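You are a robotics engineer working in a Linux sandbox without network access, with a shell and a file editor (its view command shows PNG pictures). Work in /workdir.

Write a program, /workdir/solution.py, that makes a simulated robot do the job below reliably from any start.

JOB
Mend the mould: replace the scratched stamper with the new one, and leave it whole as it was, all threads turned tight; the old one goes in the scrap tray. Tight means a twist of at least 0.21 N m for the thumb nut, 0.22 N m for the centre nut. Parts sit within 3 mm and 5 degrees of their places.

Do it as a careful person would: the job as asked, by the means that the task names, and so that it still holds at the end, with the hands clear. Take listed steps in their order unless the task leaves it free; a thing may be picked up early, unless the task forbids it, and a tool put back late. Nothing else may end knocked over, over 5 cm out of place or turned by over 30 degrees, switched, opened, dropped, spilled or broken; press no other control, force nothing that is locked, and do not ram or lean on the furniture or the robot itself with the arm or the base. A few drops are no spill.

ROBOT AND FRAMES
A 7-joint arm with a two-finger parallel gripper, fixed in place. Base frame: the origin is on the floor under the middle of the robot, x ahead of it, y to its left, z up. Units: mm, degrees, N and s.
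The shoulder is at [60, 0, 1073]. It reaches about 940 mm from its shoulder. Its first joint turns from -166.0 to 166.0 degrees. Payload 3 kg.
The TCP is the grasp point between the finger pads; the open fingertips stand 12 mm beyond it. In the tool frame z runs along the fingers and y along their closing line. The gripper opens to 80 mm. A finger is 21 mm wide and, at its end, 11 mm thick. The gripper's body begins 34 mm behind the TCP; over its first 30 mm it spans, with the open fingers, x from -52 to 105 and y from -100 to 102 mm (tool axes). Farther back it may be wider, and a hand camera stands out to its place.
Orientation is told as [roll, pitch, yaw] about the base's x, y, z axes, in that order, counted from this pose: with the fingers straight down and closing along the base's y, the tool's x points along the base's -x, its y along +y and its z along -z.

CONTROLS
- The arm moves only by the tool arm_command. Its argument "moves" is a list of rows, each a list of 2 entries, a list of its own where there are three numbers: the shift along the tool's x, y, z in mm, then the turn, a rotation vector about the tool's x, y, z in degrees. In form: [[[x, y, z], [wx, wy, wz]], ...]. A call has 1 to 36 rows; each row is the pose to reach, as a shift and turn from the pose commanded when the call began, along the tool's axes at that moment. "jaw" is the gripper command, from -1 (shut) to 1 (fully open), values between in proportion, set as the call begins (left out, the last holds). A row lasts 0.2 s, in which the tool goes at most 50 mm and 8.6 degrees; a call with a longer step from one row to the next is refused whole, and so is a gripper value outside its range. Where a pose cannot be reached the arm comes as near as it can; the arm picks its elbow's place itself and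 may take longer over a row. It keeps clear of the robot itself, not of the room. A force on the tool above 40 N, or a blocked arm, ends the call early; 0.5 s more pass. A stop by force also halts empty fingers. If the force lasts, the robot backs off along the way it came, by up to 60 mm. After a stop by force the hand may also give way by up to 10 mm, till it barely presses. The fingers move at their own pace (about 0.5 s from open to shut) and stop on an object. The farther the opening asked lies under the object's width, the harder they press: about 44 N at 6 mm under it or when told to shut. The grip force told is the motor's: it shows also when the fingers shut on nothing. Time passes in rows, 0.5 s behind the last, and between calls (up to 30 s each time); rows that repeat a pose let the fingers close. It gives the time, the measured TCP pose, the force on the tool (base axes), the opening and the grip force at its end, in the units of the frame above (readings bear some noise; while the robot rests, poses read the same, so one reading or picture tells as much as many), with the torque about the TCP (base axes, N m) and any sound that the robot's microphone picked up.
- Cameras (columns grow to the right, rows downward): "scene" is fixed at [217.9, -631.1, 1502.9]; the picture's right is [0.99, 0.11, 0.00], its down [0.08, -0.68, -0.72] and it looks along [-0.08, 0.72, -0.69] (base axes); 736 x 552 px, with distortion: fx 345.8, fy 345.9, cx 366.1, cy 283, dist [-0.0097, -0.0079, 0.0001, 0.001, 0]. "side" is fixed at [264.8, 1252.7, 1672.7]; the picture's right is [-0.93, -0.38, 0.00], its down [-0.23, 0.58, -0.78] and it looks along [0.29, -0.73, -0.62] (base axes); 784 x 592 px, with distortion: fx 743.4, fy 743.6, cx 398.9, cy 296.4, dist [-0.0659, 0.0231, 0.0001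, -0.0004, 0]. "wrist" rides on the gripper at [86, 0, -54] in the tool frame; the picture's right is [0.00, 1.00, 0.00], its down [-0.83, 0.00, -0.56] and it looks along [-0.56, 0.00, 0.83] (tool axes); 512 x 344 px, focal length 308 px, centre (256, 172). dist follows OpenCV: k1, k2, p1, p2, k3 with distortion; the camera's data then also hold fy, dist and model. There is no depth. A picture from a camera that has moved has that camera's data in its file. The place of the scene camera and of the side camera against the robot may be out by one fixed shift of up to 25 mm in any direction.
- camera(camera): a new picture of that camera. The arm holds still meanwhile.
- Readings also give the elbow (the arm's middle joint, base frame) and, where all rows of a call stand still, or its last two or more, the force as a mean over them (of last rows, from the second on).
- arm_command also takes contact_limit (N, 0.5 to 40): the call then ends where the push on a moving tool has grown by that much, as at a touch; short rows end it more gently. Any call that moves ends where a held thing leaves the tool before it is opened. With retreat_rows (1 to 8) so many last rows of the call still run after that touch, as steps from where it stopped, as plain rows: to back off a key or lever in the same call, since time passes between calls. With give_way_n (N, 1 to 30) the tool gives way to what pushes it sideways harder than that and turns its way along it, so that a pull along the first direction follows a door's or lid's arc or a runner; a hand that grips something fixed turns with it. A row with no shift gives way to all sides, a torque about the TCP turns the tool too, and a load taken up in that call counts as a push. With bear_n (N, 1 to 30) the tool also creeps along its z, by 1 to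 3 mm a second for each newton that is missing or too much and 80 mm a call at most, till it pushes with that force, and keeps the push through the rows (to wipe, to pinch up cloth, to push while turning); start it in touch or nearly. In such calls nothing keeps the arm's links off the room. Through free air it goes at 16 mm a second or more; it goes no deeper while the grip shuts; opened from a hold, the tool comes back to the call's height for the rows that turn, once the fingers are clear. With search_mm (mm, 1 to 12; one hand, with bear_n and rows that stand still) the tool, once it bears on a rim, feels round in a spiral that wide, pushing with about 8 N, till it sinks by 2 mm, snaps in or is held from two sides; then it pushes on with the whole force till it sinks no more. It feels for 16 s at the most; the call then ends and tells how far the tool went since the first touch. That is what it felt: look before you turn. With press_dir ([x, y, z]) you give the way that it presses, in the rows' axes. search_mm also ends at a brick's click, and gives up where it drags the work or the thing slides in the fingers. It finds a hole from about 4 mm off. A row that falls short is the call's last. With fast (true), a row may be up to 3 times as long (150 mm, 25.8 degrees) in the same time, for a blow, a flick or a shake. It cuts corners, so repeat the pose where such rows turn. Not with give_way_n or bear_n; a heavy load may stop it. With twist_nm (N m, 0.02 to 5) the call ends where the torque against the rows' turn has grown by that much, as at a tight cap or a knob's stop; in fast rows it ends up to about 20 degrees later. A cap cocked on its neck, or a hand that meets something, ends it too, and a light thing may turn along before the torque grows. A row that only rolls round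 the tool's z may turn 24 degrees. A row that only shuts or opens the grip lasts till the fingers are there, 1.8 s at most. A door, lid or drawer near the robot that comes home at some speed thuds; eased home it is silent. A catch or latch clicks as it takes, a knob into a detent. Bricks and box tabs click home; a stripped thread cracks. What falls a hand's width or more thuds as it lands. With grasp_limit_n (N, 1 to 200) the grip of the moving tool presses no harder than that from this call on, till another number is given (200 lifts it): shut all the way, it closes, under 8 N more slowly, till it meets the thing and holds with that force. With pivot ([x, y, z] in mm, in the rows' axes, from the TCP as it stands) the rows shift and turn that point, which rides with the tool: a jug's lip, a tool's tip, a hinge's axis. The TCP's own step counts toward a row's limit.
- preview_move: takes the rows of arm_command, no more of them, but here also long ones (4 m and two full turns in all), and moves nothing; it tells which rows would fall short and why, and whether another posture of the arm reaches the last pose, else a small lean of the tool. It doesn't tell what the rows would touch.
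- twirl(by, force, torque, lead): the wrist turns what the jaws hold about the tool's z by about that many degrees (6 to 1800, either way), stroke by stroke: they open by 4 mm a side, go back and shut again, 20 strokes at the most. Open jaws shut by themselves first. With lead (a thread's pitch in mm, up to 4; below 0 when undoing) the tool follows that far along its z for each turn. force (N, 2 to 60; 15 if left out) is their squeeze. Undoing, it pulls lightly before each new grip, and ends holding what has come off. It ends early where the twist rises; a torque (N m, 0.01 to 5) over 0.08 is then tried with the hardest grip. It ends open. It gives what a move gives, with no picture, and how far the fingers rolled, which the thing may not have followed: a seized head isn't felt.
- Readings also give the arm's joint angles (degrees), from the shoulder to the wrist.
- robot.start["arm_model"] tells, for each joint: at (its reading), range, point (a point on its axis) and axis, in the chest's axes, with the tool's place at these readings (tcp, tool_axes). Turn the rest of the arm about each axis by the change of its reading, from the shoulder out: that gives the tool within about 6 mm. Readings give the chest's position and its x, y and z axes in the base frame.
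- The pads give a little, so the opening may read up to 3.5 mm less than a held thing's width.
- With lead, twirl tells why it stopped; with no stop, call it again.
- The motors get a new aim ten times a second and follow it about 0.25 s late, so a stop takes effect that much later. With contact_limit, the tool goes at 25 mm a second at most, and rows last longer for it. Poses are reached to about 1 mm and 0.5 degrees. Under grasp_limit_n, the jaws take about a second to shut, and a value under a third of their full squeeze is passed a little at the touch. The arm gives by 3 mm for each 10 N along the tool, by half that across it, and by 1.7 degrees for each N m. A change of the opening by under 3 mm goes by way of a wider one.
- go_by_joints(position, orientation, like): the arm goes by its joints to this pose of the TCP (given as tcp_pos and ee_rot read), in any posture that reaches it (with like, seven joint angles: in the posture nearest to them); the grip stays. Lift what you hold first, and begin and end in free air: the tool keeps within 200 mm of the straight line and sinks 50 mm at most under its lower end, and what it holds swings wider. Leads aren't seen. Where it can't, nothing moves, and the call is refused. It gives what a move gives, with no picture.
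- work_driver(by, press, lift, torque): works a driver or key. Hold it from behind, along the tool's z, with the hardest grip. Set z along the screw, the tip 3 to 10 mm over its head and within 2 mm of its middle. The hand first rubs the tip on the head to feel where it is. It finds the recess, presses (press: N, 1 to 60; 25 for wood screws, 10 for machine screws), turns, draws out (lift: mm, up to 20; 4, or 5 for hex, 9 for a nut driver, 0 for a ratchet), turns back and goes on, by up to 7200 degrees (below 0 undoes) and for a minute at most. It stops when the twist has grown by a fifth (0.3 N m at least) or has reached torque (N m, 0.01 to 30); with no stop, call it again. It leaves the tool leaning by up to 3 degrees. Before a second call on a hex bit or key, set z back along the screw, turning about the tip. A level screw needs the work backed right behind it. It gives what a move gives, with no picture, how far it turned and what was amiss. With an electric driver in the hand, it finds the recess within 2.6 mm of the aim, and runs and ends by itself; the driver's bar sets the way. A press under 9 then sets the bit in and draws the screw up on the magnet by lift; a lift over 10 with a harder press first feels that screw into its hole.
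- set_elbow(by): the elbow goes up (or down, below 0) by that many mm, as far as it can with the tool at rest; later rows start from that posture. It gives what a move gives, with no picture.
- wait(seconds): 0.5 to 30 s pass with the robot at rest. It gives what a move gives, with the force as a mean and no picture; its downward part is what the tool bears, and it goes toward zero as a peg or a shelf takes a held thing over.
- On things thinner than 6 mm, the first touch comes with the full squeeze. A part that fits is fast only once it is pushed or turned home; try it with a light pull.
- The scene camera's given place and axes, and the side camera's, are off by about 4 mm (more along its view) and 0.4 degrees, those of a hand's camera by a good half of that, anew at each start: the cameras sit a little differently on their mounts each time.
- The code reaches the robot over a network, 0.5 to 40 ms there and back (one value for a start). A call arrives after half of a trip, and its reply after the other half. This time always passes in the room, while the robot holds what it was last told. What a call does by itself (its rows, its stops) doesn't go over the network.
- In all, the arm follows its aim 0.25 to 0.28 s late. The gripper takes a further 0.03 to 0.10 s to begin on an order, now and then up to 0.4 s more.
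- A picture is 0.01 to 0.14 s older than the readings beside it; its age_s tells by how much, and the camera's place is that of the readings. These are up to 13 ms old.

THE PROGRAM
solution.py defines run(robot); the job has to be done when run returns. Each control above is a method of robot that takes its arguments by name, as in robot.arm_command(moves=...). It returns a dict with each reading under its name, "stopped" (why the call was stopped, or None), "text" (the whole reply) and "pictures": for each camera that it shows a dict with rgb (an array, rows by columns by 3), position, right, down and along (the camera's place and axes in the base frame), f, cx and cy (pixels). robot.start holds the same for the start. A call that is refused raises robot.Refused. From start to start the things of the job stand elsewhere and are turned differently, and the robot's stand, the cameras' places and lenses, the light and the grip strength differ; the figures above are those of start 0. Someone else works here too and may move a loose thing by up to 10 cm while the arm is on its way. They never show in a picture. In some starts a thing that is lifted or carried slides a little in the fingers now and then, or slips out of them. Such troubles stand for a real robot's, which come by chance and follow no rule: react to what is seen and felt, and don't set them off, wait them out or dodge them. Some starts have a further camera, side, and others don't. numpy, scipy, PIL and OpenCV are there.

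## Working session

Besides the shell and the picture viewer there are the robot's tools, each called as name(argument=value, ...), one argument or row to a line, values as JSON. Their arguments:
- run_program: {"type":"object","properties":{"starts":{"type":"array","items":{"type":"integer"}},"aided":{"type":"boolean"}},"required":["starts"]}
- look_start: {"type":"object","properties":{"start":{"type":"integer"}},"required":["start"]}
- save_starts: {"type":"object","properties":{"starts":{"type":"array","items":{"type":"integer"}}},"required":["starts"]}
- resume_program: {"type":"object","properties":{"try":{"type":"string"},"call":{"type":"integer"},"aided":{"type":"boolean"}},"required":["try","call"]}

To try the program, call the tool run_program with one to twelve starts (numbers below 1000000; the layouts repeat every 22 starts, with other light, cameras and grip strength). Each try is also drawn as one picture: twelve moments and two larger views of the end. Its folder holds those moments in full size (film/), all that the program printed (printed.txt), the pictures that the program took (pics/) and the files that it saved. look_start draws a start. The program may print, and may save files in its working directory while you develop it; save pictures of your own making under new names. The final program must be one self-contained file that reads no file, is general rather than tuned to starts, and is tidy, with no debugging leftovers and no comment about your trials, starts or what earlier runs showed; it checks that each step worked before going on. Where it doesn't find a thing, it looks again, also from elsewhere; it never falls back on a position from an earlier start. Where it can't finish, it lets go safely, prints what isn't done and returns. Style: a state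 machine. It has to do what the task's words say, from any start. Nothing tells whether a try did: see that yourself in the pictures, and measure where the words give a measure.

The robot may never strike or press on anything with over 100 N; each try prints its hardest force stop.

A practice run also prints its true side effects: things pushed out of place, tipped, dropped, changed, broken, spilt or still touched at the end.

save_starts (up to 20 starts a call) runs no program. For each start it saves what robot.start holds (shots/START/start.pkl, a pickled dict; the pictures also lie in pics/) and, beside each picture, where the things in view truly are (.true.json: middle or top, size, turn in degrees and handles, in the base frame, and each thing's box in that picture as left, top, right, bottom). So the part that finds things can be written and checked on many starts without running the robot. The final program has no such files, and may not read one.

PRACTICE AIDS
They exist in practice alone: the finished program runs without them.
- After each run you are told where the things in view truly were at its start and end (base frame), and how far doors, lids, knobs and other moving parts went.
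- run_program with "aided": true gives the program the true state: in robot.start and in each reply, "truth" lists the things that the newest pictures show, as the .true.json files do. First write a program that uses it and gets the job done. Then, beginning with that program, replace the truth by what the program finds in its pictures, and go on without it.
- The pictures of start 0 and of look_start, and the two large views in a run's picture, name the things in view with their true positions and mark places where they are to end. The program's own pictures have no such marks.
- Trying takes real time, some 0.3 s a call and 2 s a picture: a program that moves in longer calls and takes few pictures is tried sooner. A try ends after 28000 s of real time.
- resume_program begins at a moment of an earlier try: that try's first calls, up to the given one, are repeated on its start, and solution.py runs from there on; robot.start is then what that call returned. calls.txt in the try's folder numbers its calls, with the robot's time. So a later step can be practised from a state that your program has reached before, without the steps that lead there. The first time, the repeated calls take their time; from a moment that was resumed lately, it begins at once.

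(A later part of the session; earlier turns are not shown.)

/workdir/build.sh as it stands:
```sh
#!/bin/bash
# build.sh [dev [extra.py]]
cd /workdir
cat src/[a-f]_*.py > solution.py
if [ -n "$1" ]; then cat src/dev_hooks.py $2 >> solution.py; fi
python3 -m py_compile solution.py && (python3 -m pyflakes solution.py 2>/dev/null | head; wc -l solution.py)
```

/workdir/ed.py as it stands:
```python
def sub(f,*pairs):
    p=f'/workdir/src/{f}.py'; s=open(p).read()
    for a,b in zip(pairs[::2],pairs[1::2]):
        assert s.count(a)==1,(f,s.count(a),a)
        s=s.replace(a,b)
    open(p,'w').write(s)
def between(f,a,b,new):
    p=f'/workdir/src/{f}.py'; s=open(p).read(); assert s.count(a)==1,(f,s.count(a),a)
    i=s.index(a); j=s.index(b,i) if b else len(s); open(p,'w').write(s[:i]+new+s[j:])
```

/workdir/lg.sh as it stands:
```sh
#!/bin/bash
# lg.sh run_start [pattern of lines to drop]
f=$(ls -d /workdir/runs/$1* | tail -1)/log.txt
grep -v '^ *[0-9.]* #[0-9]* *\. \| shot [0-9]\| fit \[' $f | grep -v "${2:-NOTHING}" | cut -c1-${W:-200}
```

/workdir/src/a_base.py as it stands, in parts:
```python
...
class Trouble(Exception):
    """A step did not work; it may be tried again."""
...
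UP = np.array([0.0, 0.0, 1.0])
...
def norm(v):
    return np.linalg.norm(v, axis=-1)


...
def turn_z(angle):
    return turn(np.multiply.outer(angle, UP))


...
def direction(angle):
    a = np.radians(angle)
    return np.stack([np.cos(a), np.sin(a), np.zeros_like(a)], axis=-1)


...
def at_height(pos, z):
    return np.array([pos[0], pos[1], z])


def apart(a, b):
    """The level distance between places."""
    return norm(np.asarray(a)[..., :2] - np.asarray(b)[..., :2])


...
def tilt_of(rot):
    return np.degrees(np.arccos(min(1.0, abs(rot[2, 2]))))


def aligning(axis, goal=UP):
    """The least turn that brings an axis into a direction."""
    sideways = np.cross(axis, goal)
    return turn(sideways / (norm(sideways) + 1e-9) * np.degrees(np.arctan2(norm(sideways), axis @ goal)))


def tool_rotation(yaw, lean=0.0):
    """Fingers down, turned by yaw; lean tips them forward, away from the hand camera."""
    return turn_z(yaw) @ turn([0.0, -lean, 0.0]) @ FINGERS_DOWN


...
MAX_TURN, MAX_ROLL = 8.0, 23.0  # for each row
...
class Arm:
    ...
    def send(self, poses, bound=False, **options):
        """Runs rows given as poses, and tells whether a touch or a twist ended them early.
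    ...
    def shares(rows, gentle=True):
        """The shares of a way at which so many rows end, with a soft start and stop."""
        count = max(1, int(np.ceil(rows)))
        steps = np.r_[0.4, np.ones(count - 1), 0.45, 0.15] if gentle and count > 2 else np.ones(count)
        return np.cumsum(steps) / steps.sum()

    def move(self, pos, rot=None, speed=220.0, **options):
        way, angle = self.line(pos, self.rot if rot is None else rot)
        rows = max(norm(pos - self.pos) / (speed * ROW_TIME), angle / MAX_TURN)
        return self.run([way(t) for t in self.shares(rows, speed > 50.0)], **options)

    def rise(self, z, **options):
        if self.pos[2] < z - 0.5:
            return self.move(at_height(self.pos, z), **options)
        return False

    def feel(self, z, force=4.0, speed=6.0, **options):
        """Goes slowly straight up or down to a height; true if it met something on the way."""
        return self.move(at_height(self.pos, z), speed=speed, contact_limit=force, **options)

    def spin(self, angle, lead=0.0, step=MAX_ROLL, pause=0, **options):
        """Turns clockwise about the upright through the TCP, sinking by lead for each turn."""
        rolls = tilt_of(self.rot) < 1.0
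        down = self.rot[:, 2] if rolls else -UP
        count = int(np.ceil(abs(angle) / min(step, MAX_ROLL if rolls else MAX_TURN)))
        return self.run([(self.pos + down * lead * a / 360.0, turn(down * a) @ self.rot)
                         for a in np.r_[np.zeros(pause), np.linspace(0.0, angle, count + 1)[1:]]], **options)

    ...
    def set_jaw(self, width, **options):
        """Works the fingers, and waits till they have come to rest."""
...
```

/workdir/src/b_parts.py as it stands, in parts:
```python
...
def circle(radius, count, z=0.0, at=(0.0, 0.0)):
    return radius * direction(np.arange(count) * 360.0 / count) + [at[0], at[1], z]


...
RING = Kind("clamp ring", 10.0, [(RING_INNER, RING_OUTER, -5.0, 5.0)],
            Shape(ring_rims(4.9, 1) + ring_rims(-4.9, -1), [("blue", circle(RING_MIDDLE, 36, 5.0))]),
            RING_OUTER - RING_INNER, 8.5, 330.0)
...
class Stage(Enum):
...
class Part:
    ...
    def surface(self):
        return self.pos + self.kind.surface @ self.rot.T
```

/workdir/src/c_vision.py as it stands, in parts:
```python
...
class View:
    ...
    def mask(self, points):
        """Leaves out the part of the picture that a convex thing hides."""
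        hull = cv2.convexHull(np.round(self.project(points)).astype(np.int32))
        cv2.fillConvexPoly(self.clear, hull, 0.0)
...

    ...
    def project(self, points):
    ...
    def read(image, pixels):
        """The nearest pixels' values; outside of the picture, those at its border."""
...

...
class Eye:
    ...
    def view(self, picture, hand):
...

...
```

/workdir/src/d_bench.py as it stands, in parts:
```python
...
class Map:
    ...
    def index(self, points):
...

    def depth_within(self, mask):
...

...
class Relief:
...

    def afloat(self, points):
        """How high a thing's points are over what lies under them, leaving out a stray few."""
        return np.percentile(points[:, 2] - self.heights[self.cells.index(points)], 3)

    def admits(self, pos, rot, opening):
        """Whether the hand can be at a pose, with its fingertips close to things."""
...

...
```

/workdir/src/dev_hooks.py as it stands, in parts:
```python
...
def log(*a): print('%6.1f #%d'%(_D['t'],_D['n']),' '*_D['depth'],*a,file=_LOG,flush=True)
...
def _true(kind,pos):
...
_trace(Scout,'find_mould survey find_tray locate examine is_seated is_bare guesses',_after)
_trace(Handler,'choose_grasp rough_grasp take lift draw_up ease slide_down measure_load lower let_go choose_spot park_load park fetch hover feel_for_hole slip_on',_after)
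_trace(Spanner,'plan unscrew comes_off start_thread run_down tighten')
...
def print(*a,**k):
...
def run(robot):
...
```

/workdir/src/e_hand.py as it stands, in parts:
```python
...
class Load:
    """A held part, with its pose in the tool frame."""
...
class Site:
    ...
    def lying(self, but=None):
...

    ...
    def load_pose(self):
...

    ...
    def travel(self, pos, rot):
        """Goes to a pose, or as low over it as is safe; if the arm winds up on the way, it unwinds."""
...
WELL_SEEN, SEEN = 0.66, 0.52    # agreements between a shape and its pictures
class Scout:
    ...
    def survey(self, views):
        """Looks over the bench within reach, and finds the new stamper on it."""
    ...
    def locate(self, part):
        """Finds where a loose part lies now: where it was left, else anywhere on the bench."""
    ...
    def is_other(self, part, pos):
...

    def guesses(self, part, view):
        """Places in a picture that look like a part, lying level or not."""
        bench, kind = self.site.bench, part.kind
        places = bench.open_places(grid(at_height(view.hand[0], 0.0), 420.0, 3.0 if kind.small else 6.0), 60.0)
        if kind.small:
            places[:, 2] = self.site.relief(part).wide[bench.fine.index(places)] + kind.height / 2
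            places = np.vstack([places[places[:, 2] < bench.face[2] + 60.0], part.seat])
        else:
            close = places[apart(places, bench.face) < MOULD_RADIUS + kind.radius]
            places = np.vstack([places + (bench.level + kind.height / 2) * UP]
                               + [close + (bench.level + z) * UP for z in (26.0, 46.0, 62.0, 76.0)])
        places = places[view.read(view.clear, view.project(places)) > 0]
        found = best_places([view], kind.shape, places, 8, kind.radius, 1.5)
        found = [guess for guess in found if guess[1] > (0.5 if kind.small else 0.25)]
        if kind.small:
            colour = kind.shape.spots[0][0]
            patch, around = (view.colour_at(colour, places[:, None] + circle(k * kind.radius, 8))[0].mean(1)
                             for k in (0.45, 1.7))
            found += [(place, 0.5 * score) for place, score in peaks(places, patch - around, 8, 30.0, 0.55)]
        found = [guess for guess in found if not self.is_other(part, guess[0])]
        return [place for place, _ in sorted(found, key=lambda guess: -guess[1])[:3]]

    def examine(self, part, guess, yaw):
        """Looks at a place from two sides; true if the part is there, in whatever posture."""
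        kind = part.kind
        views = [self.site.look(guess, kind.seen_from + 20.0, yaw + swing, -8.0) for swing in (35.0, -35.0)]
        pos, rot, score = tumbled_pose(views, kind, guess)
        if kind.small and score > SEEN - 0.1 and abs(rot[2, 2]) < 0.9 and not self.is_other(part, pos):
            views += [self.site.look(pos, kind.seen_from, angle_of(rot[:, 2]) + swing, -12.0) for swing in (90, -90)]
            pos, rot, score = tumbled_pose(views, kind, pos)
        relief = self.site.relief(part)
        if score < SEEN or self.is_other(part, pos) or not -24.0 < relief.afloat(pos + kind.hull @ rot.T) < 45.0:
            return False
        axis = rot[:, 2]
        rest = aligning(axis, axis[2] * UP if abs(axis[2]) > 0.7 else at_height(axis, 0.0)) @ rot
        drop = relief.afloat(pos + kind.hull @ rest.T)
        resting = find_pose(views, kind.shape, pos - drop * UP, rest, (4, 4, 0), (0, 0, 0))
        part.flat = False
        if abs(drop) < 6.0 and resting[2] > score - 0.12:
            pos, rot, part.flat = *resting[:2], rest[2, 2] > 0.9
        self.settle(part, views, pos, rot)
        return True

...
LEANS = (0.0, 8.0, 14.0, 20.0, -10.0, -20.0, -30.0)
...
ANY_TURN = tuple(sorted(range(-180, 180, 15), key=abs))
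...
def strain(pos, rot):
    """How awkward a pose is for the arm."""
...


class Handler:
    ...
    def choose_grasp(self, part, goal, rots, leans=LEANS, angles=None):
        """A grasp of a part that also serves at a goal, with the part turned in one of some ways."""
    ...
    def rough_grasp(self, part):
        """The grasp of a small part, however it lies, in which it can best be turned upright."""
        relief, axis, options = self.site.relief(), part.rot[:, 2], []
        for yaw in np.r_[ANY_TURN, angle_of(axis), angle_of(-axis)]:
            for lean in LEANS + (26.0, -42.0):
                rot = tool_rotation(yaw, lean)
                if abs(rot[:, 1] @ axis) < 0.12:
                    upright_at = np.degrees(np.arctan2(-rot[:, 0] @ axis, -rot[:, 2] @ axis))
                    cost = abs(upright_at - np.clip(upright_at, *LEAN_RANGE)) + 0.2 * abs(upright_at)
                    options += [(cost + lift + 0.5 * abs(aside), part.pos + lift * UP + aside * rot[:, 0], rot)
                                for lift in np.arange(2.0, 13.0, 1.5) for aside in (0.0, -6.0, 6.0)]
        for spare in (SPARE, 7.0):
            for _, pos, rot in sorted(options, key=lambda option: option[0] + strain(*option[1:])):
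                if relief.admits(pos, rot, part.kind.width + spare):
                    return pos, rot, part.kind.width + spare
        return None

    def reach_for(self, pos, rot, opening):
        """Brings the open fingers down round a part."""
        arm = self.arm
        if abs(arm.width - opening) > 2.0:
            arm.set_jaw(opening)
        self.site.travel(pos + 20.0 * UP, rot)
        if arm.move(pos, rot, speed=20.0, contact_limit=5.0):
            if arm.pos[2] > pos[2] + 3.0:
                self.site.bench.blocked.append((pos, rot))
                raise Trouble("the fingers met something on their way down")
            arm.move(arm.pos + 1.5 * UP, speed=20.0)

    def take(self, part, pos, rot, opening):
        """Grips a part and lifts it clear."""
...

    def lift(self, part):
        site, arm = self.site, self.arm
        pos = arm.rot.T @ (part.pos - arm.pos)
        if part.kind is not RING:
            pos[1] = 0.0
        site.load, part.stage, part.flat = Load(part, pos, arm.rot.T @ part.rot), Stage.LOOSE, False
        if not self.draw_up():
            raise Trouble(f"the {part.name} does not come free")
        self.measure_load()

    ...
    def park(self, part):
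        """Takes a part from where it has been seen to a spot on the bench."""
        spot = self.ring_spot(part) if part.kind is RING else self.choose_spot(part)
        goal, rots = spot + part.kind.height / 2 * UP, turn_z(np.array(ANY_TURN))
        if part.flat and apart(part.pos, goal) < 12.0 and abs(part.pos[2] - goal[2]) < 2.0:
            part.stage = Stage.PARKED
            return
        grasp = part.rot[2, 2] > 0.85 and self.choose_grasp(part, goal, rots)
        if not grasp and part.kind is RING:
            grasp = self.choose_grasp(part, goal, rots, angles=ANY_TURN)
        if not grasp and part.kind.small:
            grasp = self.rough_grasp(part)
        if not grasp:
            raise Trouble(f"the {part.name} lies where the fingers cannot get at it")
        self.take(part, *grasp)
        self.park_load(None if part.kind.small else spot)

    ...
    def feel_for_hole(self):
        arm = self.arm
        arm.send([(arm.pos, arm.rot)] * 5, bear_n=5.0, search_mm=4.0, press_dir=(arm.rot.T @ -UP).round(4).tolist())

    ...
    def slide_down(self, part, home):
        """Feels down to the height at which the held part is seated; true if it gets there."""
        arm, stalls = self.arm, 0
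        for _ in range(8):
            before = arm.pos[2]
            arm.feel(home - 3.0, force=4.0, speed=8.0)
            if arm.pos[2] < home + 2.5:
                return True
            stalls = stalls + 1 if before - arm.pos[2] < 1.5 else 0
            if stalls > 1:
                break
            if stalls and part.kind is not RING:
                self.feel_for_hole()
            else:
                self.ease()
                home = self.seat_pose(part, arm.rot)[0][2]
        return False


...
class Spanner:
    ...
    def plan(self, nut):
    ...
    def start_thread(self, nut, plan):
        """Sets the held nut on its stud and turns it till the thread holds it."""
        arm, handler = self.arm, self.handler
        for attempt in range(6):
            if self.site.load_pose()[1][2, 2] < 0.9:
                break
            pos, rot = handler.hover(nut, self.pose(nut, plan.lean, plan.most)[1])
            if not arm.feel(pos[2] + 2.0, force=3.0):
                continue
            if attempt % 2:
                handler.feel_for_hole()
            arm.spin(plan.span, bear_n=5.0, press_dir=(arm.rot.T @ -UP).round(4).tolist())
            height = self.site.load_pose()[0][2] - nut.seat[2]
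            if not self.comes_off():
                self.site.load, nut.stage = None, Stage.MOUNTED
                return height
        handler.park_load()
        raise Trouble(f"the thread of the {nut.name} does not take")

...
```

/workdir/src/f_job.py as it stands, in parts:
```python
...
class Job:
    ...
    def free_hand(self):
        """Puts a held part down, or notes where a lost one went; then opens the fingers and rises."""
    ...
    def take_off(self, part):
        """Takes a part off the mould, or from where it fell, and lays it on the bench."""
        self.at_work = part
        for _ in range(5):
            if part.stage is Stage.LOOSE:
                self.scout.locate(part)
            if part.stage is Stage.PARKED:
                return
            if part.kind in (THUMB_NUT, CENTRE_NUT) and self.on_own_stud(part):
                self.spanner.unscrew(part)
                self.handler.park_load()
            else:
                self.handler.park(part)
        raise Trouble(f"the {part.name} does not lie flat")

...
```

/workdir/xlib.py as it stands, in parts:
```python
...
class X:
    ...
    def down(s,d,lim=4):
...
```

```bash
cd /workdir && python3 - <<'E'
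from ed import *
sub('e_hand','''        places = places[view.read(view.clear, view.project(places)) > 0]
''','''        for other in self.site.lying(part):
            if kind.small and other.kind is kind and other.stage not in (Stage.LOOSE, Stage.PARKED):
                view.mask(other.pos + kind.hull)
        places = places[view.read(view.clear, view.project(places)) > 0]
''','''        return [place for place, _ in sorted(found, key=lambda guess: -guess[1])[:3]]''',
'''        found.sort(key=lambda guess: apart(guess[0], part.pos) / 1500.0 - guess[1])
        return [place for place, _ in found[:3]]''',
'''                if abs(rot[:, 1] @ axis) < 0.12:''','''                askew = abs(rot[:, 1] @ axis)
                if askew < (0.12 if abs(axis[2]) > 0.9 else 0.4):''',
'''+ 0.2 * abs(upright_at)
''','''+ 0.2 * abs(upright_at) + 60 * askew
''',
'''        pos = arm.rot.T @ (part.pos - arm.pos)
        if part.kind is not RING:
            pos[1] = 0.0
        site.load, part.stage, part.flat = Load(part, pos, arm.rot.T @ part.rot), Stage.LOOSE, False
''','''        pos, rot = arm.rot.T @ (part.pos - arm.pos), arm.rot.T @ part.rot
        if part.kind is not RING:
            square = rot[:, 2] * [1.0, 0.0, 1.0]
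            pos[1], rot = 0.0, aligning(rot[:, 2], square / norm(square)) @ rot
        site.load, part.stage, part.flat = Load(part, pos, rot), Stage.LOOSE, False
''',
'''    def reach_for(self, pos, rot, opening):''','''    def drag_out(self, part):
        """Drags a small part toward open space, with the shut fingertips on top of it."""
        site, arm, bench = self.site, self.arm, self.site.bench
        relief, points = site.relief(part), part.surface()
        top, bottom = points[:, 2].max(), points[:, 2].min()
        level = (abs(relief.heights - bottom) < 6.0) & bench.top()[bench.coarse.index(bench.fine.places)]
        room, axis = bench.fine.depth_within(level), part.rot[:, 2]

        def promise(way):
            """A round part is better dragged along its axis, so that it does not roll away."""
            rooms = room[bench.fine.index(part.pos + np.outer(np.linspace(0.0, 1.0, 9), way))]
            return rooms[-1] + 3.0 * (rooms.min() - rooms[0]) + 0.4 * abs(way @ axis)

        rots = [tool_rotation(yaw, lean) for lean in LEANS + (-42.0,) for yaw in ANY_TURN]
        touches = [(at_height(part.pos, top + 11.0 * abs(rot[2, 0])) - 12.0 * rot[:, 2], rot) for rot in rots]
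        touches.sort(key=lambda touch: strain(*touch) + tilt_of(touch[1]) / 5.0)
        for way in sorted(circle(45.0, 24), key=promise, reverse=True)[:8]:
            for pos, rot in touches:
                if all(relief.admits(pos + share * way - 2.0 * UP, rot, 0.0) for share in (0.0, 0.3, 0.6, 1.0)):
                    arm.set_jaw(0)
                    site.travel(pos + 20.0 * UP, rot)
                    arm.move(pos + 6.0 * UP, rot, speed=20.0, contact_limit=3.0)
                    arm.feel(pos[2] - 4.0, force=3.0, speed=4.0)
                    arm.move(arm.pos + way, speed=12.0, contact_limit=12.0)
                    arm.rise(arm.pos[2] + 25.0, speed=20.0, contact_limit=10.0)
                    part.pos, part.flat, part.stage = part.pos + way, False, Stage.LOOSE
                    return
        raise Trouble(f"the {part.name} lies where the fingers cannot get at it")

    def reach_for(self, pos, rot, opening):''',
'''            grasp = self.rough_grasp(part)
        if not grasp:
''','''            grasp = self.rough_grasp(part)
            if not grasp:
                return self.drag_out(part)
        if not grasp:
''')
sub('dev_hooks','choose_grasp rough_grasp take','choose_grasp rough_grasp drag_out take')
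sub('f_job','''        for _ in range(5):
            if part.stage is Stage.LOOSE:''','''        for _ in range(8):
            if part.stage is Stage.LOOSE:''')
E
cat > dev4.py <<'E'

def DEV(job):
    """parts put right beside the mould, then dragged out"""
    job.survey(); site,h,arm=job.site,job.handler,job.arm
    rng=np.random.default_rng(int(site.bench.face[0]))
    def guarded(f):
        for _ in range(4):
            try: return f()
            except (Trouble,site.robot.Refused) as e: print('T',e); job.free_hand()
    nut=job.thumb_nuts[2]; guarded(lambda: job.take_off(nut))
    w=job.washers[2]; guarded(lambda: job.take_off(w))
    for k,part in enumerate([nut,w,nut,w,nut]):
        log('DROP',k,part.name)
        def drop():
            job.scout.locate(part); g=h.choose_grasp(part,part.pos,turn_z(np.array(ANY_TURN)),[0.,-30.,-20.]) or h.rough_grasp(part); h.take(part,*g)
            a=-90+rng.choice([-1,1])*rng.uniform(11,22)
            p=site.bench.face+(125+part.kind.radius)*direction(a); site.travel(at_height(p,790),tool_rotation(a+180,0))
            part.pos,part.rot=site.load_pose(); arm.set_jaw(60); site.load=None; part.lost=True; part.stage=Stage.LOOSE; part.flat=False
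        def drag():
            job.scout.locate(part); h.drag_out(part); job.scout.locate(part)
        guarded(drop); guarded(drag); guarded(lambda: job.take_off(part)); guarded(lambda: job.scout.locate(part)); log('DROPPED END',part.stage,_true(part.kind,part.pos))
E
./build.sh dev dev4.py
```

```text
2156 solution.py
```

run_program(
  starts=[1,21],
  aided=true,
)

```text
start 1: the program ran to its end; ended at 861 s after 464 calls; force stops 0; side effects: none; picture: runs/024_start1/film.png
truly, at the start (base frame, mm): stamper middle [380.0, 220.0, 746.0], turned 24.0 degrees; clamp ring middle [468.0, 450.0, 786.0], turned -90.0 degrees; thick washer middle [572.0, 450.0, 795.0], turned -90.0 degrees; thick washer middle [416.0, 540.0, 795.0], turned -90.0 degrees; thick washer middle [416.0, 360.0, 795.0], turned -90.0 degrees; thumb nut middle [572.0, 450.0, 807.0], turned -90.0 degrees; thumb nut middle [416.0, 540.0, 807.0], turned -90.0 degrees; thumb nut middle [416.0, 360.0, 807.0], turned -90.0 degrees; centre nut middle [468.0, 450.0, 801.0], turned -90.0 degrees; scratched stamper middle [468.0, 450.0, 786.0], turned -90.0 degrees; scrap tray top [670.0, 185.0, 744.0], turned -90.0 degrees
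truly, at the end (base frame, mm): stamper middle [380.0, 220.0, 746.0], turned 24.0 degrees; clamp ring middle [468.0, 450.0, 786.0], turned -90.0 degrees; thick washer middle [572.0, 450.0, 795.0], turned -90.0 degrees; thick washer middle [416.0, 540.0, 795.0], turned -90.0 degrees; thick washer middle [425.0, 321.0, 744.0], turned 28.0 degrees; thumb nut middle [572.0, 450.0, 807.0], turned -90.0 degrees; thumb nut middle [416.0, 540.0, 807.0], turned -90.0 degrees; thumb nut middle [516.0, 223.0, 748.0], turned -176.0 degrees; centre nut middle [468.0, 450.0, 801.0], turned -90.0 degrees; scratched stamper middle [468.0, 450.0, 786.0], turned -90.0 degrees; scrap tray top [675.0, 185.0, 744.0], turned -91.0 degrees; scrap tray middle [675.0, 185.0, 751.0], turned -91.0 degrees
T the washer 3 does not lie flat
T the washer 3 lies where the fingers cannot get at it
T the washer 3 lies where the fingers cannot get at it

start 21: the program ran to its end; ended at 2308 s after 1323 calls; force stops 0; side effects: none; picture: runs/024_start21/film.png
truly, at the start (base frame, mm): stamper middle [616.0, 39.0, 746.0], turned 167.0 degrees; clamp ring middle [668.0, 350.0, 786.0], turned -90.0 degrees; thick washer middle [772.0, 350.0, 795.0], turned -90.0 degrees; thick washer middle [616.0, 440.0, 795.0], turned -90.0 degrees; thick washer middle [616.0, 260.0, 795.0], turned -90.0 degrees; thumb nut middle [772.0, 350.0, 807.0], turned -90.0 degrees; thumb nut middle [616.0, 440.0, 807.0], turned -90.0 degrees; thumb nut middle [616.0, 260.0, 807.0], turned -90.0 degrees; centre nut middle [668.0, 350.0, 801.0], turned -90.0 degrees; scratched stamper middle [668.0, 350.0, 786.0], turned -90.0 degrees; scrap tray top [870.0, 85.0, 744.0], turned -90.0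 degrees
truly, at the end (base frame, mm): stamper middle [616.0, 39.0, 746.0], turned 167.0 degrees; clamp ring middle [668.0, 350.0, 786.0], turned -90.0 degrees; thick washer middle [772.0, 350.0, 795.0], turned -90.0 degrees; thick washer middle [616.0, 440.0, 795.0], turned -90.0 degrees; thick washer middle [619.0, 220.0, 744.0], turned -116.0 degrees; thumb nut middle [772.0, 350.0, 807.0], turned -90.0 degrees; thumb nut middle [616.0, 440.0, 807.0], turned -90.0 degrees; thumb nut middle [712.0, 146.0, 748.0], turned 54.0 degrees; centre nut middle [668.0, 350.0, 801.0], turned -90.0 degrees; scratched stamper middle [668.0, 350.0, 786.0], turned -90.0 degrees; scrap tray top [871.0, 85.0, 744.0], turned -90.0 degrees; scrap tray middle [871.0, 85.0, 751.0], turned -90.0 degrees; leaflet middle [1017.0, 448.0, 873.0], turned -73.0 degrees
T the part has slipped out of the fingers
T the fingers hold 0 mm in place of 24 mm
T the washer 3 does not come free
T the washer 3 does not come free
T the washer 3 does not lie flat
T the thumb nut 3 does not lie flat
T the thumb nut 3 does not lie flat
```

```bash
cd /workdir; for s in 1 21; do echo == $s; W=120 ./lg.sh 024_start$s | grep 'DROP \|!!\|< examine\|drag_out\|< rough' | awk '{c[$3$4$5]++; if ($5!="False" || c[$3$4$5]<3) print}' | cut -c8- | sed 's/  */ /g;s/flat //;s/< examine//'; done; grep -A7 -m2 '> drag_out' runs/024_start21/log.txt | cut -c1-220
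```

```text
== 1
#102 DROP 0 thumb nut 3
#119  True [417. 319.4 747.7] tilt 0.0 yaw 0.0 True ERR [-0. 0.4 -0.3] true tilt 0 yaw 57.0
#119 > drag_out thumb nut 3
#131  True [417.3 318.8 747.7] tilt 0.0 yaw -0.0 True ERR [ 1.3 -0.2 -0.3] true tilt 0 yaw 56.0
#133 > drag_out thumb nut 3
#145  True [416.8 318.1 747.7] tilt 0.0 yaw 0.0 True ERR [ 0.8 -0.9 -0.3] true tilt 0 yaw 55.0
#145 > drag_out thumb nut 3
#157  True [415.1 318.5 748.5] tilt 0.0 yaw -0.0 True ERR [ 0.1 -0.5 0.5] true tilt 0 yaw 55.0
#157 < rough_grasp ([413.6 313. 759. ] yaw75/20 42.0) 
#171 DROP 1 washer 3
#187  True [506. 319. 743.7] tilt 0.0 yaw -1.5 True ERR [ 1. -0. -0.3] true tilt 0 yaw -13.0
#187 > drag_out washer 3
#199  True [505.5 317.6 743.7] tilt 0.0 yaw 0.0 True ERR [ 0.5 -0.4 -0.3] true tilt 0 yaw -13.0
#201 > drag_out washer 3
#213  True [505.5 316.4 743.7] tilt 0.0 yaw 0.0 True ERR [-0.5 0.4 -0.3] true tilt 0 yaw -13.0
#213 > drag_out washer 3
#225  True [505.5 316.5 743.7] tilt 0.0 yaw 0.0 True ERR [-0.5 0.5 -0.3] true tilt 0 yaw -13.0
#225 > drag_out washer 3
#237  True [504.5 317.1 743.7] tilt 0.0 yaw 0.1 True ERR [-0.5 1.1 -0.3] true tilt 0 yaw -13.0
#237 > drag_out washer 3
#249  True [505.7 314.3 743.7] tilt 0.0 yaw 0.0 True ERR [-0.3 -0.7 -0.3] true tilt 0 yaw -13.0
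#249 > drag_out washer 3
#261  True [506.1 315.7 743.7] tilt 0.0 yaw 0.1 True ERR [ 0.1 0.7 -0.3] true tilt 0 yaw -13.0
#261 > drag_out washer 3
#273  True [505.2 314.6 743.7] tilt 0.0 yaw 0.0 True ERR [ 0.2 -0.4 -0.3] true tilt 0 yaw -13.0
#273 > drag_out washer 3
#285  True [504.7 313.4 743.7] tilt 0.0 yaw 0.0 True ERR [-0.3 0.4 -0.3] true tilt 0 yaw -13.0
#285 > drag_out washer 3
#299  True [504.6 309.2 743.7] tilt 0.0 yaw 0.0 True ERR [-0.4 0.2 -0.3] true tilt 0 yaw -12.0
#299 < rough_grasp ([507.5 304.2 754.7] yaw-240/14 36.0) 
#314 DROP 2 thumb nut 3
#330  True [508. 314.5 747.7] tilt 0.0 yaw 0.1 True ERR [ 0. 0.5 -0.3] true tilt 0 yaw 117.0
#330 > drag_out thumb nut 3
#342  True [507.6 308.9 747.7] tilt 0.0 yaw -0.0 True ERR [-0.4 -0.1 -0.3] true tilt 0 yaw 117.0
#344 < rough_grasp ([510.7 303.5 754.6] yaw-60/10 42.0) 
#360 DROP 3 washer 3
#376  True [424.2 320.7 743.7] tilt 0.0 yaw 0.1 True ERR [-0.8 -0.3 -0.3] true tilt 0 yaw 28.0
#376 > drag_out washer 3
#376 !! drag_out Trouble the washer 3 lies where the fingers cannot get at it
#380 > drag_out washer 3
#380 !! drag_out Trouble the washer 3 lies where the fingers cannot get at it
#384 > drag_out washer 3
#384 !! drag_out Trouble the washer 3 lies where the fingers cannot get at it
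#388 > drag_out washer 3
#400  True [424.5 320.8 743.7] tilt 0.0 yaw 0.0 True ERR [-0.5 -0.2 -0.3] true tilt 0 yaw 28.0
#402 > drag_out washer 3
#402 !! drag_out Trouble the washer 3 lies where the fingers cannot get at it
#406 > drag_out washer 3
#406 !! drag_out Trouble the washer 3 lies where the fingers cannot get at it
#410 > drag_out washer 3
#410 !! drag_out Trouble the washer 3 lies where the fingers cannot get at it
#414 > drag_out washer 3
#414 !! drag_out Trouble the washer 3 lies where the fingers cannot get at it
#418 DROP 4 thumb nut 3
#434  True [519.9 319.7 747.7] tilt 0.0 yaw 0.1 True ERR [-0.1 0.7 -0.3] true tilt 0 yaw -177.0
#434 > drag_out thumb nut 3
#446  True [520.2 318.3 747.7] tilt 0.0 yaw 0.2 True ERR [ 0.2 -0.7 -0.3] true tilt 0 yaw -177.0
== 21
#102 DROP 0 thumb nut 3
#119  True [712.7 217. 748.3] tilt 0.0 yaw 0.1 True ERR [0.7 0. 0.3] true tilt 0 yaw 99.0
#119 > drag_out thumb nut 3
#131  True [712.4 213.7 748.3] tilt 0.0 yaw 0.1 True ERR [ 0.4 -0.3 0.3] true tilt 0 yaw 99.0
#133 < rough_grasp ([715.9 209. 756.3] yaw-240/14 42.0) 
#148 DROP 1 washer 3
#164  True [624.5 220. 744.3] tilt 0.0 yaw -0.1 True ERR [0.5 0. 0.3] true tilt 0 yaw -49.0
#164 > drag_out washer 3
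#176  True [624. 219.7 744.3] tilt 0.0 yaw 0.0 True ERR [ 0. -0.3 0.3] true tilt 0 yaw -50.0
#178 > drag_out washer 3
#190  True [624. 218.2 744.3] tilt 0.0 yaw 0.0 True ERR [ 1. -0.8 0.3] true tilt 0 yaw -50.0
#190 > drag_out washer 3
#202  True [623.2 217.3 744.3] tilt 0.0 yaw 0.0 True ERR [ 0.2 -0.7 0.3] true tilt 0 yaw -50.0
#202 < rough_grasp ([623.2 217.3 756.8] yaw75/26 31.0) 
#217 DROP 2 thumb nut 3
#233  True [620.7 219. 748.3] tilt 0.0 yaw 0.1 True ERR [ 0.7 -0. 0.3] true tilt 0 yaw 20.0
#233 > drag_out thumb nut 3
#245  True [620.8 217.7 748.3] tilt 0.0 yaw -0.1 True ERR [ 0.8 -0.3 0.3] true tilt 0 yaw 20.0
#247 < rough_grasp ([618.4 213.4 756.7] yaw75/26 42.0) 
#253 !! draw_up Dropped the part has slipped out of the fingers
#261  True [620.8 217.6 748.3] tilt 0.0 yaw 0.1 True ERR [-0.2 -0.4 0.3] true tilt 0 yaw 28.0
#261 < rough_grasp ([618.1 213. 756.7] yaw60/26 42.0) 
#276 DROP 3 washer 3
#282 !! take Trouble the fingers hold 0 mm in place of 24 mm
#292  True [664.3 179.6 744.3] tilt 0.0 yaw -0.0 True ERR [ 1.3 -0.4 0.3] true tilt 0 yaw -48.0
#306  True [625.1 219.5 744.3] tilt 0.0 yaw -0.0 True ERR [0.1 0.5 0.3] true tilt 180 yaw -114.0
#306 > drag_out washer 3
#318  True [625.1 218.7 744.3] tilt 0.0 yaw 0.0 True ERR [ 1.1 -0.3 0.3] true tilt 180 yaw -114.
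#320 > drag_out washer 3
#332  True [624.5 218.1 744.3] tilt 0.0 yaw 0.0 True 
#332 > drag_out washer 3
#344  True [624.3 218.8 744.3] tilt 0.0 yaw 0.1 True 
#344 > drag_out washer 3
#356  True [668.6 217.5 745.8] tilt 0.6 yaw -1.0 False ERR [43.6 -1.5 1.8] true tilt 180 yaw -11
#356 < rough_grasp ([668.6 211.9 756.2] yaw90/20 36.0) 
#425 !! lift Trouble the washer 3 does not come free
#496  True [667. 217. 748.7] tilt 6.1 yaw -0.3 False ERR [42. -2. 4.7] true tilt 180 yaw -11
#496 < rough_grasp ([667. 211.3 756.2] yaw90/20 36.0) 
#569 !! lift Trouble the washer 3 does not come free
#647  True [624. 218.5 744.3] tilt 0.0 yaw 2.9 True ERR [-1. -0.5 0.3] true tilt 180 yaw -115.
#647 > drag_out washer 3
#659  True [667.7 217.2 747.3] tilt 2.7 yaw -179.9 False 
#659 < rough_grasp ([667.7 211.6 756.3] yaw90/20 36.0) 
#730 !! lift Trouble the washer 3 does not come free
#795  True [625.4 219.2 744.3] tilt 0.0 yaw 0.0 True 
#795 > drag_out washer 3
#807  True [625.1 218.6 744.3] tilt 0.0 yaw -0.0 True ERR [ 0.1 -0.4 0.3] true tilt 180 yaw -115
#807 > drag_out washer 3
#819  True [625.3 219.2 744.3] tilt 0.0 yaw 0.0 True ERR [0.3 0.2 0.3] true tilt 180 yaw -115.0
#819 > drag_out washer 3
#831  True [625.1 218.1 744.3] tilt 0.0 yaw 0.0 True ERR [ 1.1 -0.9 0.3] true tilt 180 yaw -115.
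#831 > drag_out washer 3
#843  True [624.8 218.8 744.3] tilt 0.0 yaw 0.0 True 
#843 > drag_out washer 3
#855  True [624.2 217.6 744.3] tilt 0.0 yaw 0.0 True ERR [ 0.2 -0.4 0.3] true tilt 180 yaw -115.
#855 > drag_out washer 3
#867  True [624.5 218. 744.3] tilt 0.0 yaw -0.0 True ERR [ 0.5 -0. 0.3] true tilt 180 yaw -115
#867 > drag_out washer 3
#879  True [624.3 217.8 744.3] tilt 0.0 yaw 0.0 True ERR [0.3 0.8 0.3] true tilt 180 yaw -115.0
#879 > drag_out washer 3
#893  True [624.4 216.1 744.3] tilt 0.0 yaw 0.0 True ERR [1.4 0.1 0.3] true tilt 180 yaw -115.0
#893 DROP 4 thumb nut 3
#913  True [639.5 206.8 752.8] tilt 33.5 yaw 5.5 False ERR [ 0.5 -0.2 1.8] true tilt 34 yaw 49.0
#913 > drag_out thumb nut 3
#929  True [639.5 206.8 752.2] tilt 33.0 yaw 5.3 False ERR [ 0.5 -0.2 1.2] true tilt 33 yaw 49.0
#939  True [639.4 206.9 752.4] tilt 32.9 yaw 5.4 False ERR [ 0.4 -0.1 1.4] true tilt 33 yaw 49.0
#939 > drag_out thumb nut 3
#955  True [640.4 206.5 752.6] tilt 29.0 yaw 2.9 False ERR [0.4 0.5 1.6] true tilt 29 yaw 49.0
#955 > drag_out thumb nut 3
#967  True [639.4 206.5 751.9] tilt 13.0 yaw 0.2 False ERR [-0.6 0.5 1.9] true tilt 13 yaw 47.0
#967 > drag_out thumb nut 3
#979  True [642.2 207.5 751. ] tilt 9.9 yaw 0.0 False ERR [0.2 0.5 1. ] true tilt 12 yaw 48.0
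#979 > drag_out thumb nut 3
#991  True [642.2 207.1 749.3] tilt 11.4 yaw 0.6 False ERR [ 0.2 0.1 -0.7] true tilt 12 yaw 47.0
#991 > drag_out thumb nut 3
#1003  True [641.7 207. 751.5] tilt 11.3 yaw 0.8 False ERR [-0.3 0. 1.5] true tilt 11 yaw 47.
#1003 > drag_out thumb nut 3
#1015  True [642.3 206.5 748.8] tilt 11.1 yaw 0.8 False ERR [ 0.3 -0.5 -1.2] true tilt 11 yaw 47.
#1015 > drag_out thumb nut 3
#1027  True [643.1 207.1 749.2] tilt 10.6 yaw 0.5 False ERR [ 1.1 0.1 -0.8] true tilt 11 yaw 47.
#1027 > drag_out thumb nut 3
#1041  True [642.2 207.2 750. ] tilt 11.8 yaw 0.9 False ERR [0.2 0.2 0. ] true tilt 12 yaw 47.0
#1041 > drag_out thumb nut 3
#1053  True [642.5 207.8 748.7] tilt 11.6 yaw 1.0 False ERR [ 0.5 0.8 -1.3] true tilt 11 yaw 48.
#1053 > drag_out thumb nut 3
#1065  True [642.3 207.9 749.8] tilt 11.0 yaw 1.0 False ERR [ 0.3 -0.1 -0.2] true tilt 11 yaw 48.
#1065 > drag_out thumb nut 3
#1077  True [642. 208. 750.8] tilt 11.3 yaw 0.6 False ERR [-0. 0. 0.8] true tilt 11 yaw 48.
#1077 > drag_out thumb nut 3
#1089  True [642.6 208.5 750.3] tilt 11.3 yaw 0.7 False ERR [0.6 0.5 0.3] true tilt 11 yaw 48.0
#1089 > drag_out thumb nut 3
#1101  True [642.2 207.6 750.5] tilt 11.0 yaw 0.6 False ERR [ 0.2 -0.4 0.5] true tilt 11 yaw 49.
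#1101 > drag_out thumb nut 3
#1113  True [642.6 206. 750.6] tilt 11.9 yaw 0.8 False ERR [ 0.6 -0. 0.6] true tilt 12 yaw 50.
#1113 > drag_out thumb nut 3
#1125  True [642.3 206.1 751.7] tilt 11.6 yaw 0.6 False ERR [0.3 0.1 1.7] true tilt 12 yaw 50.0
#1125 > drag_out thumb nut 3
#1139  True [642.1 206.5 749.6] tilt 12.2 yaw 0.9 False ERR [ 0.1 0.5 -0.4] true tilt 12 yaw 50.
#1139 > drag_out thumb nut 3
#1151  True [641.8 206.5 750.4] tilt 10.8 yaw 0.5 False ERR [-0.2 -0.5 0.4] true tilt 11 yaw 51.
#1151 > drag_out thumb nut 3
#1163  True [642.1 206.2 748.6] tilt 11.6 yaw 0.7 False ERR [ 0.1 0.2 -1.4] true tilt 12 yaw 51.
#1163 > drag_out thumb nut 3
#1175  True [641.3 206.6 752. ] tilt 11.1 yaw 0.8 False ERR [-0.7 0.6 2. ] true tilt 11 yaw 52.
#1175 > drag_out thumb nut 3
#1187  True [642.5 206.1 748.5] tilt 10.9 yaw 0.7 False ERR [ 0.5 0.1 -1.5] true tilt 11 yaw 52.
#1187 > drag_out thumb nut 3
#1199  True [641.6 205.6 749. ] tilt 10.7 yaw 0.7 False ERR [-0.4 -0.4 -1. ] true tilt 11 yaw 52.
#1199 > drag_out thumb nut 3
#1211  True [641.9 206.4 749.4] tilt 10.9 yaw 0.4 False ERR [-0.1 0.4 -0.6] true tilt 11 yaw 52.
#1211 > drag_out thumb nut 3
#1223  True [642.1 206.7 749.5] tilt 10.8 yaw 0.6 False ERR [ 0.1 0.7 -0.5] true tilt 11 yaw 52.
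#1223 > drag_out thumb nut 3
#1237  True [643.1 206.8 748.9] tilt 11.3 yaw -0.0 False ERR [ 1.1 0.8 -1.1] true tilt 12 yaw 52
#1237 > drag_out thumb nut 3
#1249  True [642.1 205.6 750.5] tilt 11.0 yaw 0.9 False ERR [0.1 0.6 1.5] true tilt 11 yaw 53.0
#1249 > drag_out thumb nut 3
#1261  True [642. 205.1 750.8] tilt 11.4 yaw 0.8 False ERR [0. 0.1 1.8] true tilt 11 yaw 53.0
#1261 > drag_out thumb nut 3
#1273  True [642.4 204.8 750.9] tilt 11.6 yaw 0.2 False ERR [ 0.4 -0.2 1.9] true tilt 11 yaw 53.
#1273 > drag_out thumb nut 3
#1285  True [642.1 205.1 749.7] tilt 11.6 yaw 0.7 False ERR [0.1 0.1 0.7] true tilt 11 yaw 53.0
#1285 > drag_out thumb nut 3
#1297  True [642.1 204.9 750.5] tilt 11.3 yaw 0.6 False ERR [ 0.1 -0.1 1.5] true tilt 11 yaw 53.
#1297 > drag_out thumb nut 3
#1309  True [642.2 205. 751.6] tilt 13.1 yaw -1.0 False ERR [0.2 0. 2.6] true tilt 11 yaw 53.0
 216.2 #119  > drag_out thumb nut 3
 218.7 #120   . 3 [0. 0. 0. 0. 0. 0.] {'jaw': -1.0} -> [734.5, 208.0, 844.0] [-0.1, 7.9, -16.4] F [-0.09, -0.16, -0.13] m T [-0.02, 0.01, 0.0] w 0.0 31.9 
 223.1 #121   . 19 [  14.7    2.6   59.7    8.5   -4.7 -121.4]  -> [713.2, 215.7, 788.3] [0.3, 0.0, 105.2] F [0.7, -0.7, -0.2]  T [-0.01, 0.03, 0.02] w 0.0 31.9 
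 224.4 #122   . 4 [-0.1  0.  14.   0.  -0.   0. ] {'contact_limit': 3.0} -> [713.2, 217.0, 773.8] [0.3, -0.1, 105.2] F [0.1, -0.1, -0.4]  T [-0.02, -0.01, -0.01] w 0.0 31.6 
 227.3 #123   . 13 [ 0. -0. 10.  0. -0.  0.] {'contact_limit': 3.0} -> [713.1, 216.3, 767.7] [0.3, -0.1, 105.2] F [-1.0, -0.1, 0.9]  T [0.03, 0.01, -0.03] w 0.0 32.0 stopped in row 11: CONTACT
 231.6 #124   . 19 [43.5 11.7 -0.   0.  -0.   0. ] {'contact_limit': 12.0} -> [713.0, 172.7, 768.6] [0.3, -0.1, 105.2] F [-0.4, 0.5, -0.3]  T [-0.02, 0.01, 0.04] w 0.0 31.9 
 233.6 #125   . 7 [ -0.   0. -25.   0.   0.  -0.] {'contact_limit': 10.0} -> [712.2, 171.7, 792.2] [0.3, -0.1, 105.2] F [-0.5, -0.2, -0.1]  T [0.0, -0.03, 0.01] w 0.0 31.4 
 233.6 #125  > locate thumb nut 3
--
 294.1 #164  > drag_out washer 3
 297.4 #165   . 3 [0. 0. 0. 0. 0. 0.] {'jaw': -1.0} -> [646.6, 216.5, 842.2] [0.0, 7.8, -13.3] F [-0.02, -0.17, -0.04] m T [0.01, -0.03, -0.04] w 0.0 26.6 
 300.6 #166   . 13 [ 13.5  -6.4  37.4 -20.1  19.8  58.4]  -> [627.2, 213.2, 805.7] [-0.1, 29.8, -75.2] F [0.4, -0.1, -0.3]  T [-0.03, 0.02, -0.02] w 0.0 26.5 
 303.1 #167   . 10 [-18.1  -0.   31.4  -0.    0.   -0. ] {'contact_limit': 3.0} -> [625.9, 214.6, 770.5] [-0.1, 29.8, -75.1] F [0.8, -0.1, -0.1]  T [0.02, 0.0, -0.01] w 0.0 26.6 
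 306.0 #168   . 13 [-5.   0.   8.7  0.   0.   0. ] {'contact_limit': 3.0} -> [626.7, 214.4, 764.9] [-0.2, 29.8, -75.1] F [-0.1, -0.3, 1.0]  T [-0.01, -0.01, -0.04] w 0.0 26.9 stopped in row 11: CONTACT
 310.3 #169   . 19 [-27.6 -31.8 -15.9   0.    0.    0. ] {'contact_limit': 12.0} -> [603.7, 175.8, 764.4] [-0.1, 29.8, -75.1] F [0.0, -0.2, 0.8]  T [0.02, 0.03, 0.03] w 0.0 26.4 
 312.2 #170   . 7 [ 12.5  -0.  -21.7   0.   -0.    0. ] {'contact_limit': 10.0} -> [603.3, 174.7, 788.7] [-0.1, 29.8, -75.1] F [-0.6, 0.6, -1.4]  T [0.02, 0.0, 0.0] w 0.0 26.3 
 312.2 #170  > locate washer 3
```

```bash
cd /workdir && python3 - <<'E'
from ed import *
sub('e_hand','''                    arm.move(arm.pos + way, speed=12.0, contact_limit=12.0)
''','''                    arm.move(arm.pos + way, speed=12.0, pause=8, **arm.bearing_down(7.0))
''','''        touches = [(at_height(part.pos, top + 11.0 * abs(rot[2, 0])) - 12.0 * rot[:, 2], rot) for rot in rots]
''','''        touches = [(at_height(part.pos, top + 6.0 * abs(rot[2, 0])) - rot @ [-5.0 * np.sign(rot[2, 0]), 0.0, 12.0], rot)
                   for rot in rots]
''','''arm.send([(arm.pos, arm.rot)] * 5, bear_n=5.0, search_mm=4.0, press_dir=(arm.rot.T @ -UP).round(4).tolist())''',
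'''arm.send([(arm.pos, arm.rot)] * 5, search_mm=4.0, **arm.bearing_down(5.0))''',
'''arm.spin(plan.span, bear_n=5.0, press_dir=(arm.rot.T @ -UP).round(4).tolist())''','''arm.spin(plan.span, **arm.bearing_down(5.0))''',
'''        if score < SEEN or self.is_other(part, pos) or not -24.0 < relief.afloat(pos + kind.hull @ rot.T) < 45.0:
''','''        hull = pos + kind.hull @ rot.T
        if score < SEEN or self.is_other(part, pos) or relief.afloat(hull) > 45.0 or relief.afloat(hull, 40) < -5.0:
''')
sub('d_bench','''    def afloat(self, points):
        """How high a thing's points are over what lies under them, leaving out a stray few."""
        return np.percentile(points[:, 2] - self.heights[self.cells.index(points)], 3)''','''    def afloat(self, points, stray=3):
        """How high a thing's points are over what lies under them, leaving out a stray percentage."""
        return np.percentile(points[:, 2] - self.heights[self.cells.index(points)], stray)''')
sub('a_base','''    def move(self, pos, rot=None, speed=220.0, **options):''','''    def move(self, pos, rot=None, speed=220.0, pause=0, **options):''',
'''        return self.run([way(t) for t in self.shares(rows, speed > 50.0)], **options)
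''','''        return self.run([way(t) for t in np.r_[np.zeros(pause), self.shares(rows, speed > 50.0)]], **options)

    def bearing_down(self, force):
        """The options of a call during which the tool presses straight down."""
        return {"bear_n": force, "press_dir": (self.rot.T @ -UP).round(4).tolist()}
''','step=MAX_ROLL, pause=0, **options','step=MAX_ROLL, **options','np.r_[np.zeros(pause), np.linspace(0.0, angle, count + 1)[1:]]','np.linspace(0.0, angle, count + 1)[1:]')
E
sed -i 's/for _ in range(4):/for _ in range(1):/; s/\[nut,w,nut,w,nut\]/[nut,w,nut,w]/' dev4.py; ./build.sh dev dev4.py
```

```text
2162 solution.py
```

run_program(
  starts=[1,21],
  aided=true,
)

```text
start 1: the program ran to its end; ended at 1079 s after 476 calls; force stops 1, the hardest at 40 N; side effects: none; picture: runs/025_start1/film.png
truly, at the start (base frame, mm): stamper middle [380.0, 220.0, 746.0], turned 24.0 degrees; clamp ring middle [468.0, 450.0, 786.0], turned -90.0 degrees; thick washer middle [572.0, 450.0, 795.0], turned -90.0 degrees; thick washer middle [416.0, 540.0, 795.0], turned -90.0 degrees; thick washer middle [416.0, 360.0, 795.0], turned -90.0 degrees; thumb nut middle [572.0, 450.0, 807.0], turned -90.0 degrees; thumb nut middle [416.0, 540.0, 807.0], turned -90.0 degrees; thumb nut middle [416.0, 360.0, 807.0], turned -90.0 degrees; centre nut middle [468.0, 450.0, 801.0], turned -90.0 degrees; scratched stamper middle [468.0, 450.0, 786.0], turned -90.0 degrees; scrap tray top [670.0, 185.0, 744.0], turned -90.0 degrees
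truly, at the end (base frame, mm): stamper middle [436.0, 176.0, 746.0], turned 21.0 degrees; clamp ring middle [468.0, 450.0, 786.0], turned -90.0 degrees; thick washer middle [572.0, 450.0, 795.0], turned -90.0 degrees; thick washer middle [416.0, 540.0, 795.0], turned -90.0 degrees; thick washer middle [429.0, 325.0, 752.0], turned 162.0 degrees; thumb nut middle [572.0, 450.0, 807.0], turned -90.0 degrees; thumb nut middle [416.0, 540.0, 807.0], turned -90.0 degrees; thumb nut middle [688.0, 358.0, 748.0], turned -101.0 degrees; centre nut middle [468.0, 450.0, 801.0], turned -90.0 degrees; scratched stamper middle [468.0, 450.0, 786.0], turned -90.0 degrees; scrap tray top [674.0, 185.0, 744.0], turned -91.0 degrees; scrap tray middle [674.0, 185.0, 751.0], turned -91.0 degrees; leaflet middle [785.0, 640.0, 873.0], turned -86.0 degrees
T the fingers met something on their way down
T the washer 3 lies where the fingers cannot get at it
T the arm was stopped: stopped in row 12: the force on the tool passed its limit at 40 N (the readings are from after the stop); the commanded pose is now the measured one

start 21: the program ran to its end; ended at 568 s after 307 calls; force stops 0; side effects: none; picture: runs/025_start21/film.png
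truly, at the start (base frame, mm): stamper middle [616.0, 39.0, 746.0], turned 167.0 degrees; clamp ring middle [668.0, 350.0, 786.0], turned -90.0 degrees; thick washer middle [772.0, 350.0, 795.0], turned -90.0 degrees; thick washer middle [616.0, 440.0, 795.0], turned -90.0 degrees; thick washer middle [616.0, 260.0, 795.0], turned -90.0 degrees; thumb nut middle [772.0, 350.0, 807.0], turned -90.0 degrees; thumb nut middle [616.0, 440.0, 807.0], turned -90.0 degrees; thumb nut middle [616.0, 260.0, 807.0], turned -90.0 degrees; centre nut middle [668.0, 350.0, 801.0], turned -90.0 degrees; scratched stamper middle [668.0, 350.0, 786.0], turned -90.0 degrees; scrap tray top [870.0, 85.0, 744.0], turned -90.0 degrees
truly, at the end (base frame, mm): 
T the part has slipped out of the fingers
T the fingers met something on their way down
```

```bash
cd /workdir; for s in 1 21; do echo == $s; W=120 ./lg.sh 025_start$s | grep 'DROP \|!!\|< examine\|drag_out\|< rough' | awk '{c[$3$4$5]++; if ($5!="False" || c[$3$4$5]<3) print}' | cut -c8- | sed 's/  */ /g;s/flat //;s/< examine//;s/ERR.*//' | head -30; done; grep  -m3 'bear_n' runs/025_start21/log.txt | cut -c1-260
```

```text
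== 1
#109 DROP 0 thumb nut 3
#127  True [423.6 316.8 747.1] tilt 0.0 yaw 0.1 True 
#127 > drag_out thumb nut 3
#139  True [387.2 295.7 748.1] tilt 0.0 yaw 0.1 True 
#157 DROP 1 washer 3
#174  True [514. 319. 743.1] tilt 0.0 yaw 0.0 True 
#174 > drag_out washer 3
#186  True [515.5 276. 743.1] tilt 0.0 yaw -0.1 True 
#191 !! take Trouble the fingers met something on their way down
#195 DROP 2 thumb nut 3
#212  True [514.4 316.9 747.1] tilt 0.0 yaw -0.1 True 
#212 > drag_out thumb nut 3
#224  True [550.3 328.6 747.1] tilt 0.0 yaw -0.1 True 
#241 DROP 3 washer 3
#243 < rough_grasp ([513.2 275. 754.1] yaw-45/10 36.0) 
#258  False [427.8 322.6 804.6] tilt 10.0 yaw 117.8 False 
#266  False [427.8 322.6 804.6] tilt 10.0 yaw 117.8 False 
#310  True [410. 343. 753.3] tilt 73.9 yaw 155.9 False 
#310 > drag_out washer 3
#310 !! drag_out Trouble the washer 3 lies where the fingers cannot get at it
#356  True [445.2 330.3 781.3] tilt 86.7 yaw -14.9 False 
#356 > drag_out washer 3
#361 !! drag_out Trouble the arm was stopped: stopped in row 12: the force on the tool passed its limit at 40 
#476  True [574. 393.8 771. ] tilt 84.7 yaw -16.1 False 
== 21
#95 !! park_load Dropped the part has slipped out of the fingers
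#97 DROP 0 thumb nut 3
#113  True [712.3 216.2 747.9] tilt 0.0 yaw 0.2 True 
#113 > drag_out thumb nut 3
#125  True [713.8 174. 747.9] tilt 0.0 yaw 0.1 True 
#130 !! take Trouble the fingers met something on their way down
#134 DROP 1 washer 3
#140  True [593.3 139.1 744.9] tilt 0.0 yaw -0.1 True 
#154  True [621.3 220.4 743.9] tilt 0.0 yaw 180.0 True 
#154 > drag_out washer 3
#166  True [600. 182.5 743.9] tilt 0.0 yaw 0.0 True 
#183 DROP 2 thumb nut 3
#199  True [604.8 188.3 747.9] tilt 180.0 yaw 179.9 False 
#199 > drag_out thumb nut 3
#211  True [634.2 158.2 747.9] tilt 180.0 yaw 179.9 False 
#217  True [634.5 159. 747.9] tilt 180.0 yaw -179.9 False 
#217 < rough_grasp ([634.5 159. 755.9] yaw-240/26 42.0) 
#242  True [711.8 -85.8 754.9] tilt 90.0 yaw -14.5 False 
#242 < rough_grasp ([710.4 -91.2 762. ] yaw-104/20 42.0) 
#260  True [710.8 -92.7 747.9] tilt 0.0 yaw -0.1 True 
#262 DROP 3 washer 3
#278  True [630.5 219.1 743.9] tilt 0.0 yaw 4.1 True 
#278 > drag_out washer 3
#290  True [610.1 182.2 743.9] tilt 0.0 yaw 0.0 True 
 218.5 #118   . 27 [43.5 11.6  0.   0.  -0.  -0. ] {'bear_n': 7.0} -> [712.4, 173.4, 768.3] [0.0, 0.0, 105.0] F [-1.8, 1.9, 6.1]  T [0.0, 0.07, -0.01] w 0.1 27.0 
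 292.7 #159   . 27 [-27.6 -31.8 -15.9   0.    0.   -0. ] {'bear_n': 7.0} -> [600.4, 180.2, 763.8] [0.3, 29.8, -74.7] F [0.4, 1.8, 7.6]  T [0.0, 0.02, 0.0] w 0.0 26.0 
 367.6 #204   . 27 [ 11.6 -43.5  -0.    0.   -0.    0. ] {'bear_n': 7.0} -> [636.5, 158.3, 768.2] [0.2, -0.1, 59.9] F [-2.1, 1.7, 6.4]  T [-0.03, 0.03, 0.03] w 0.1 31.8 
```

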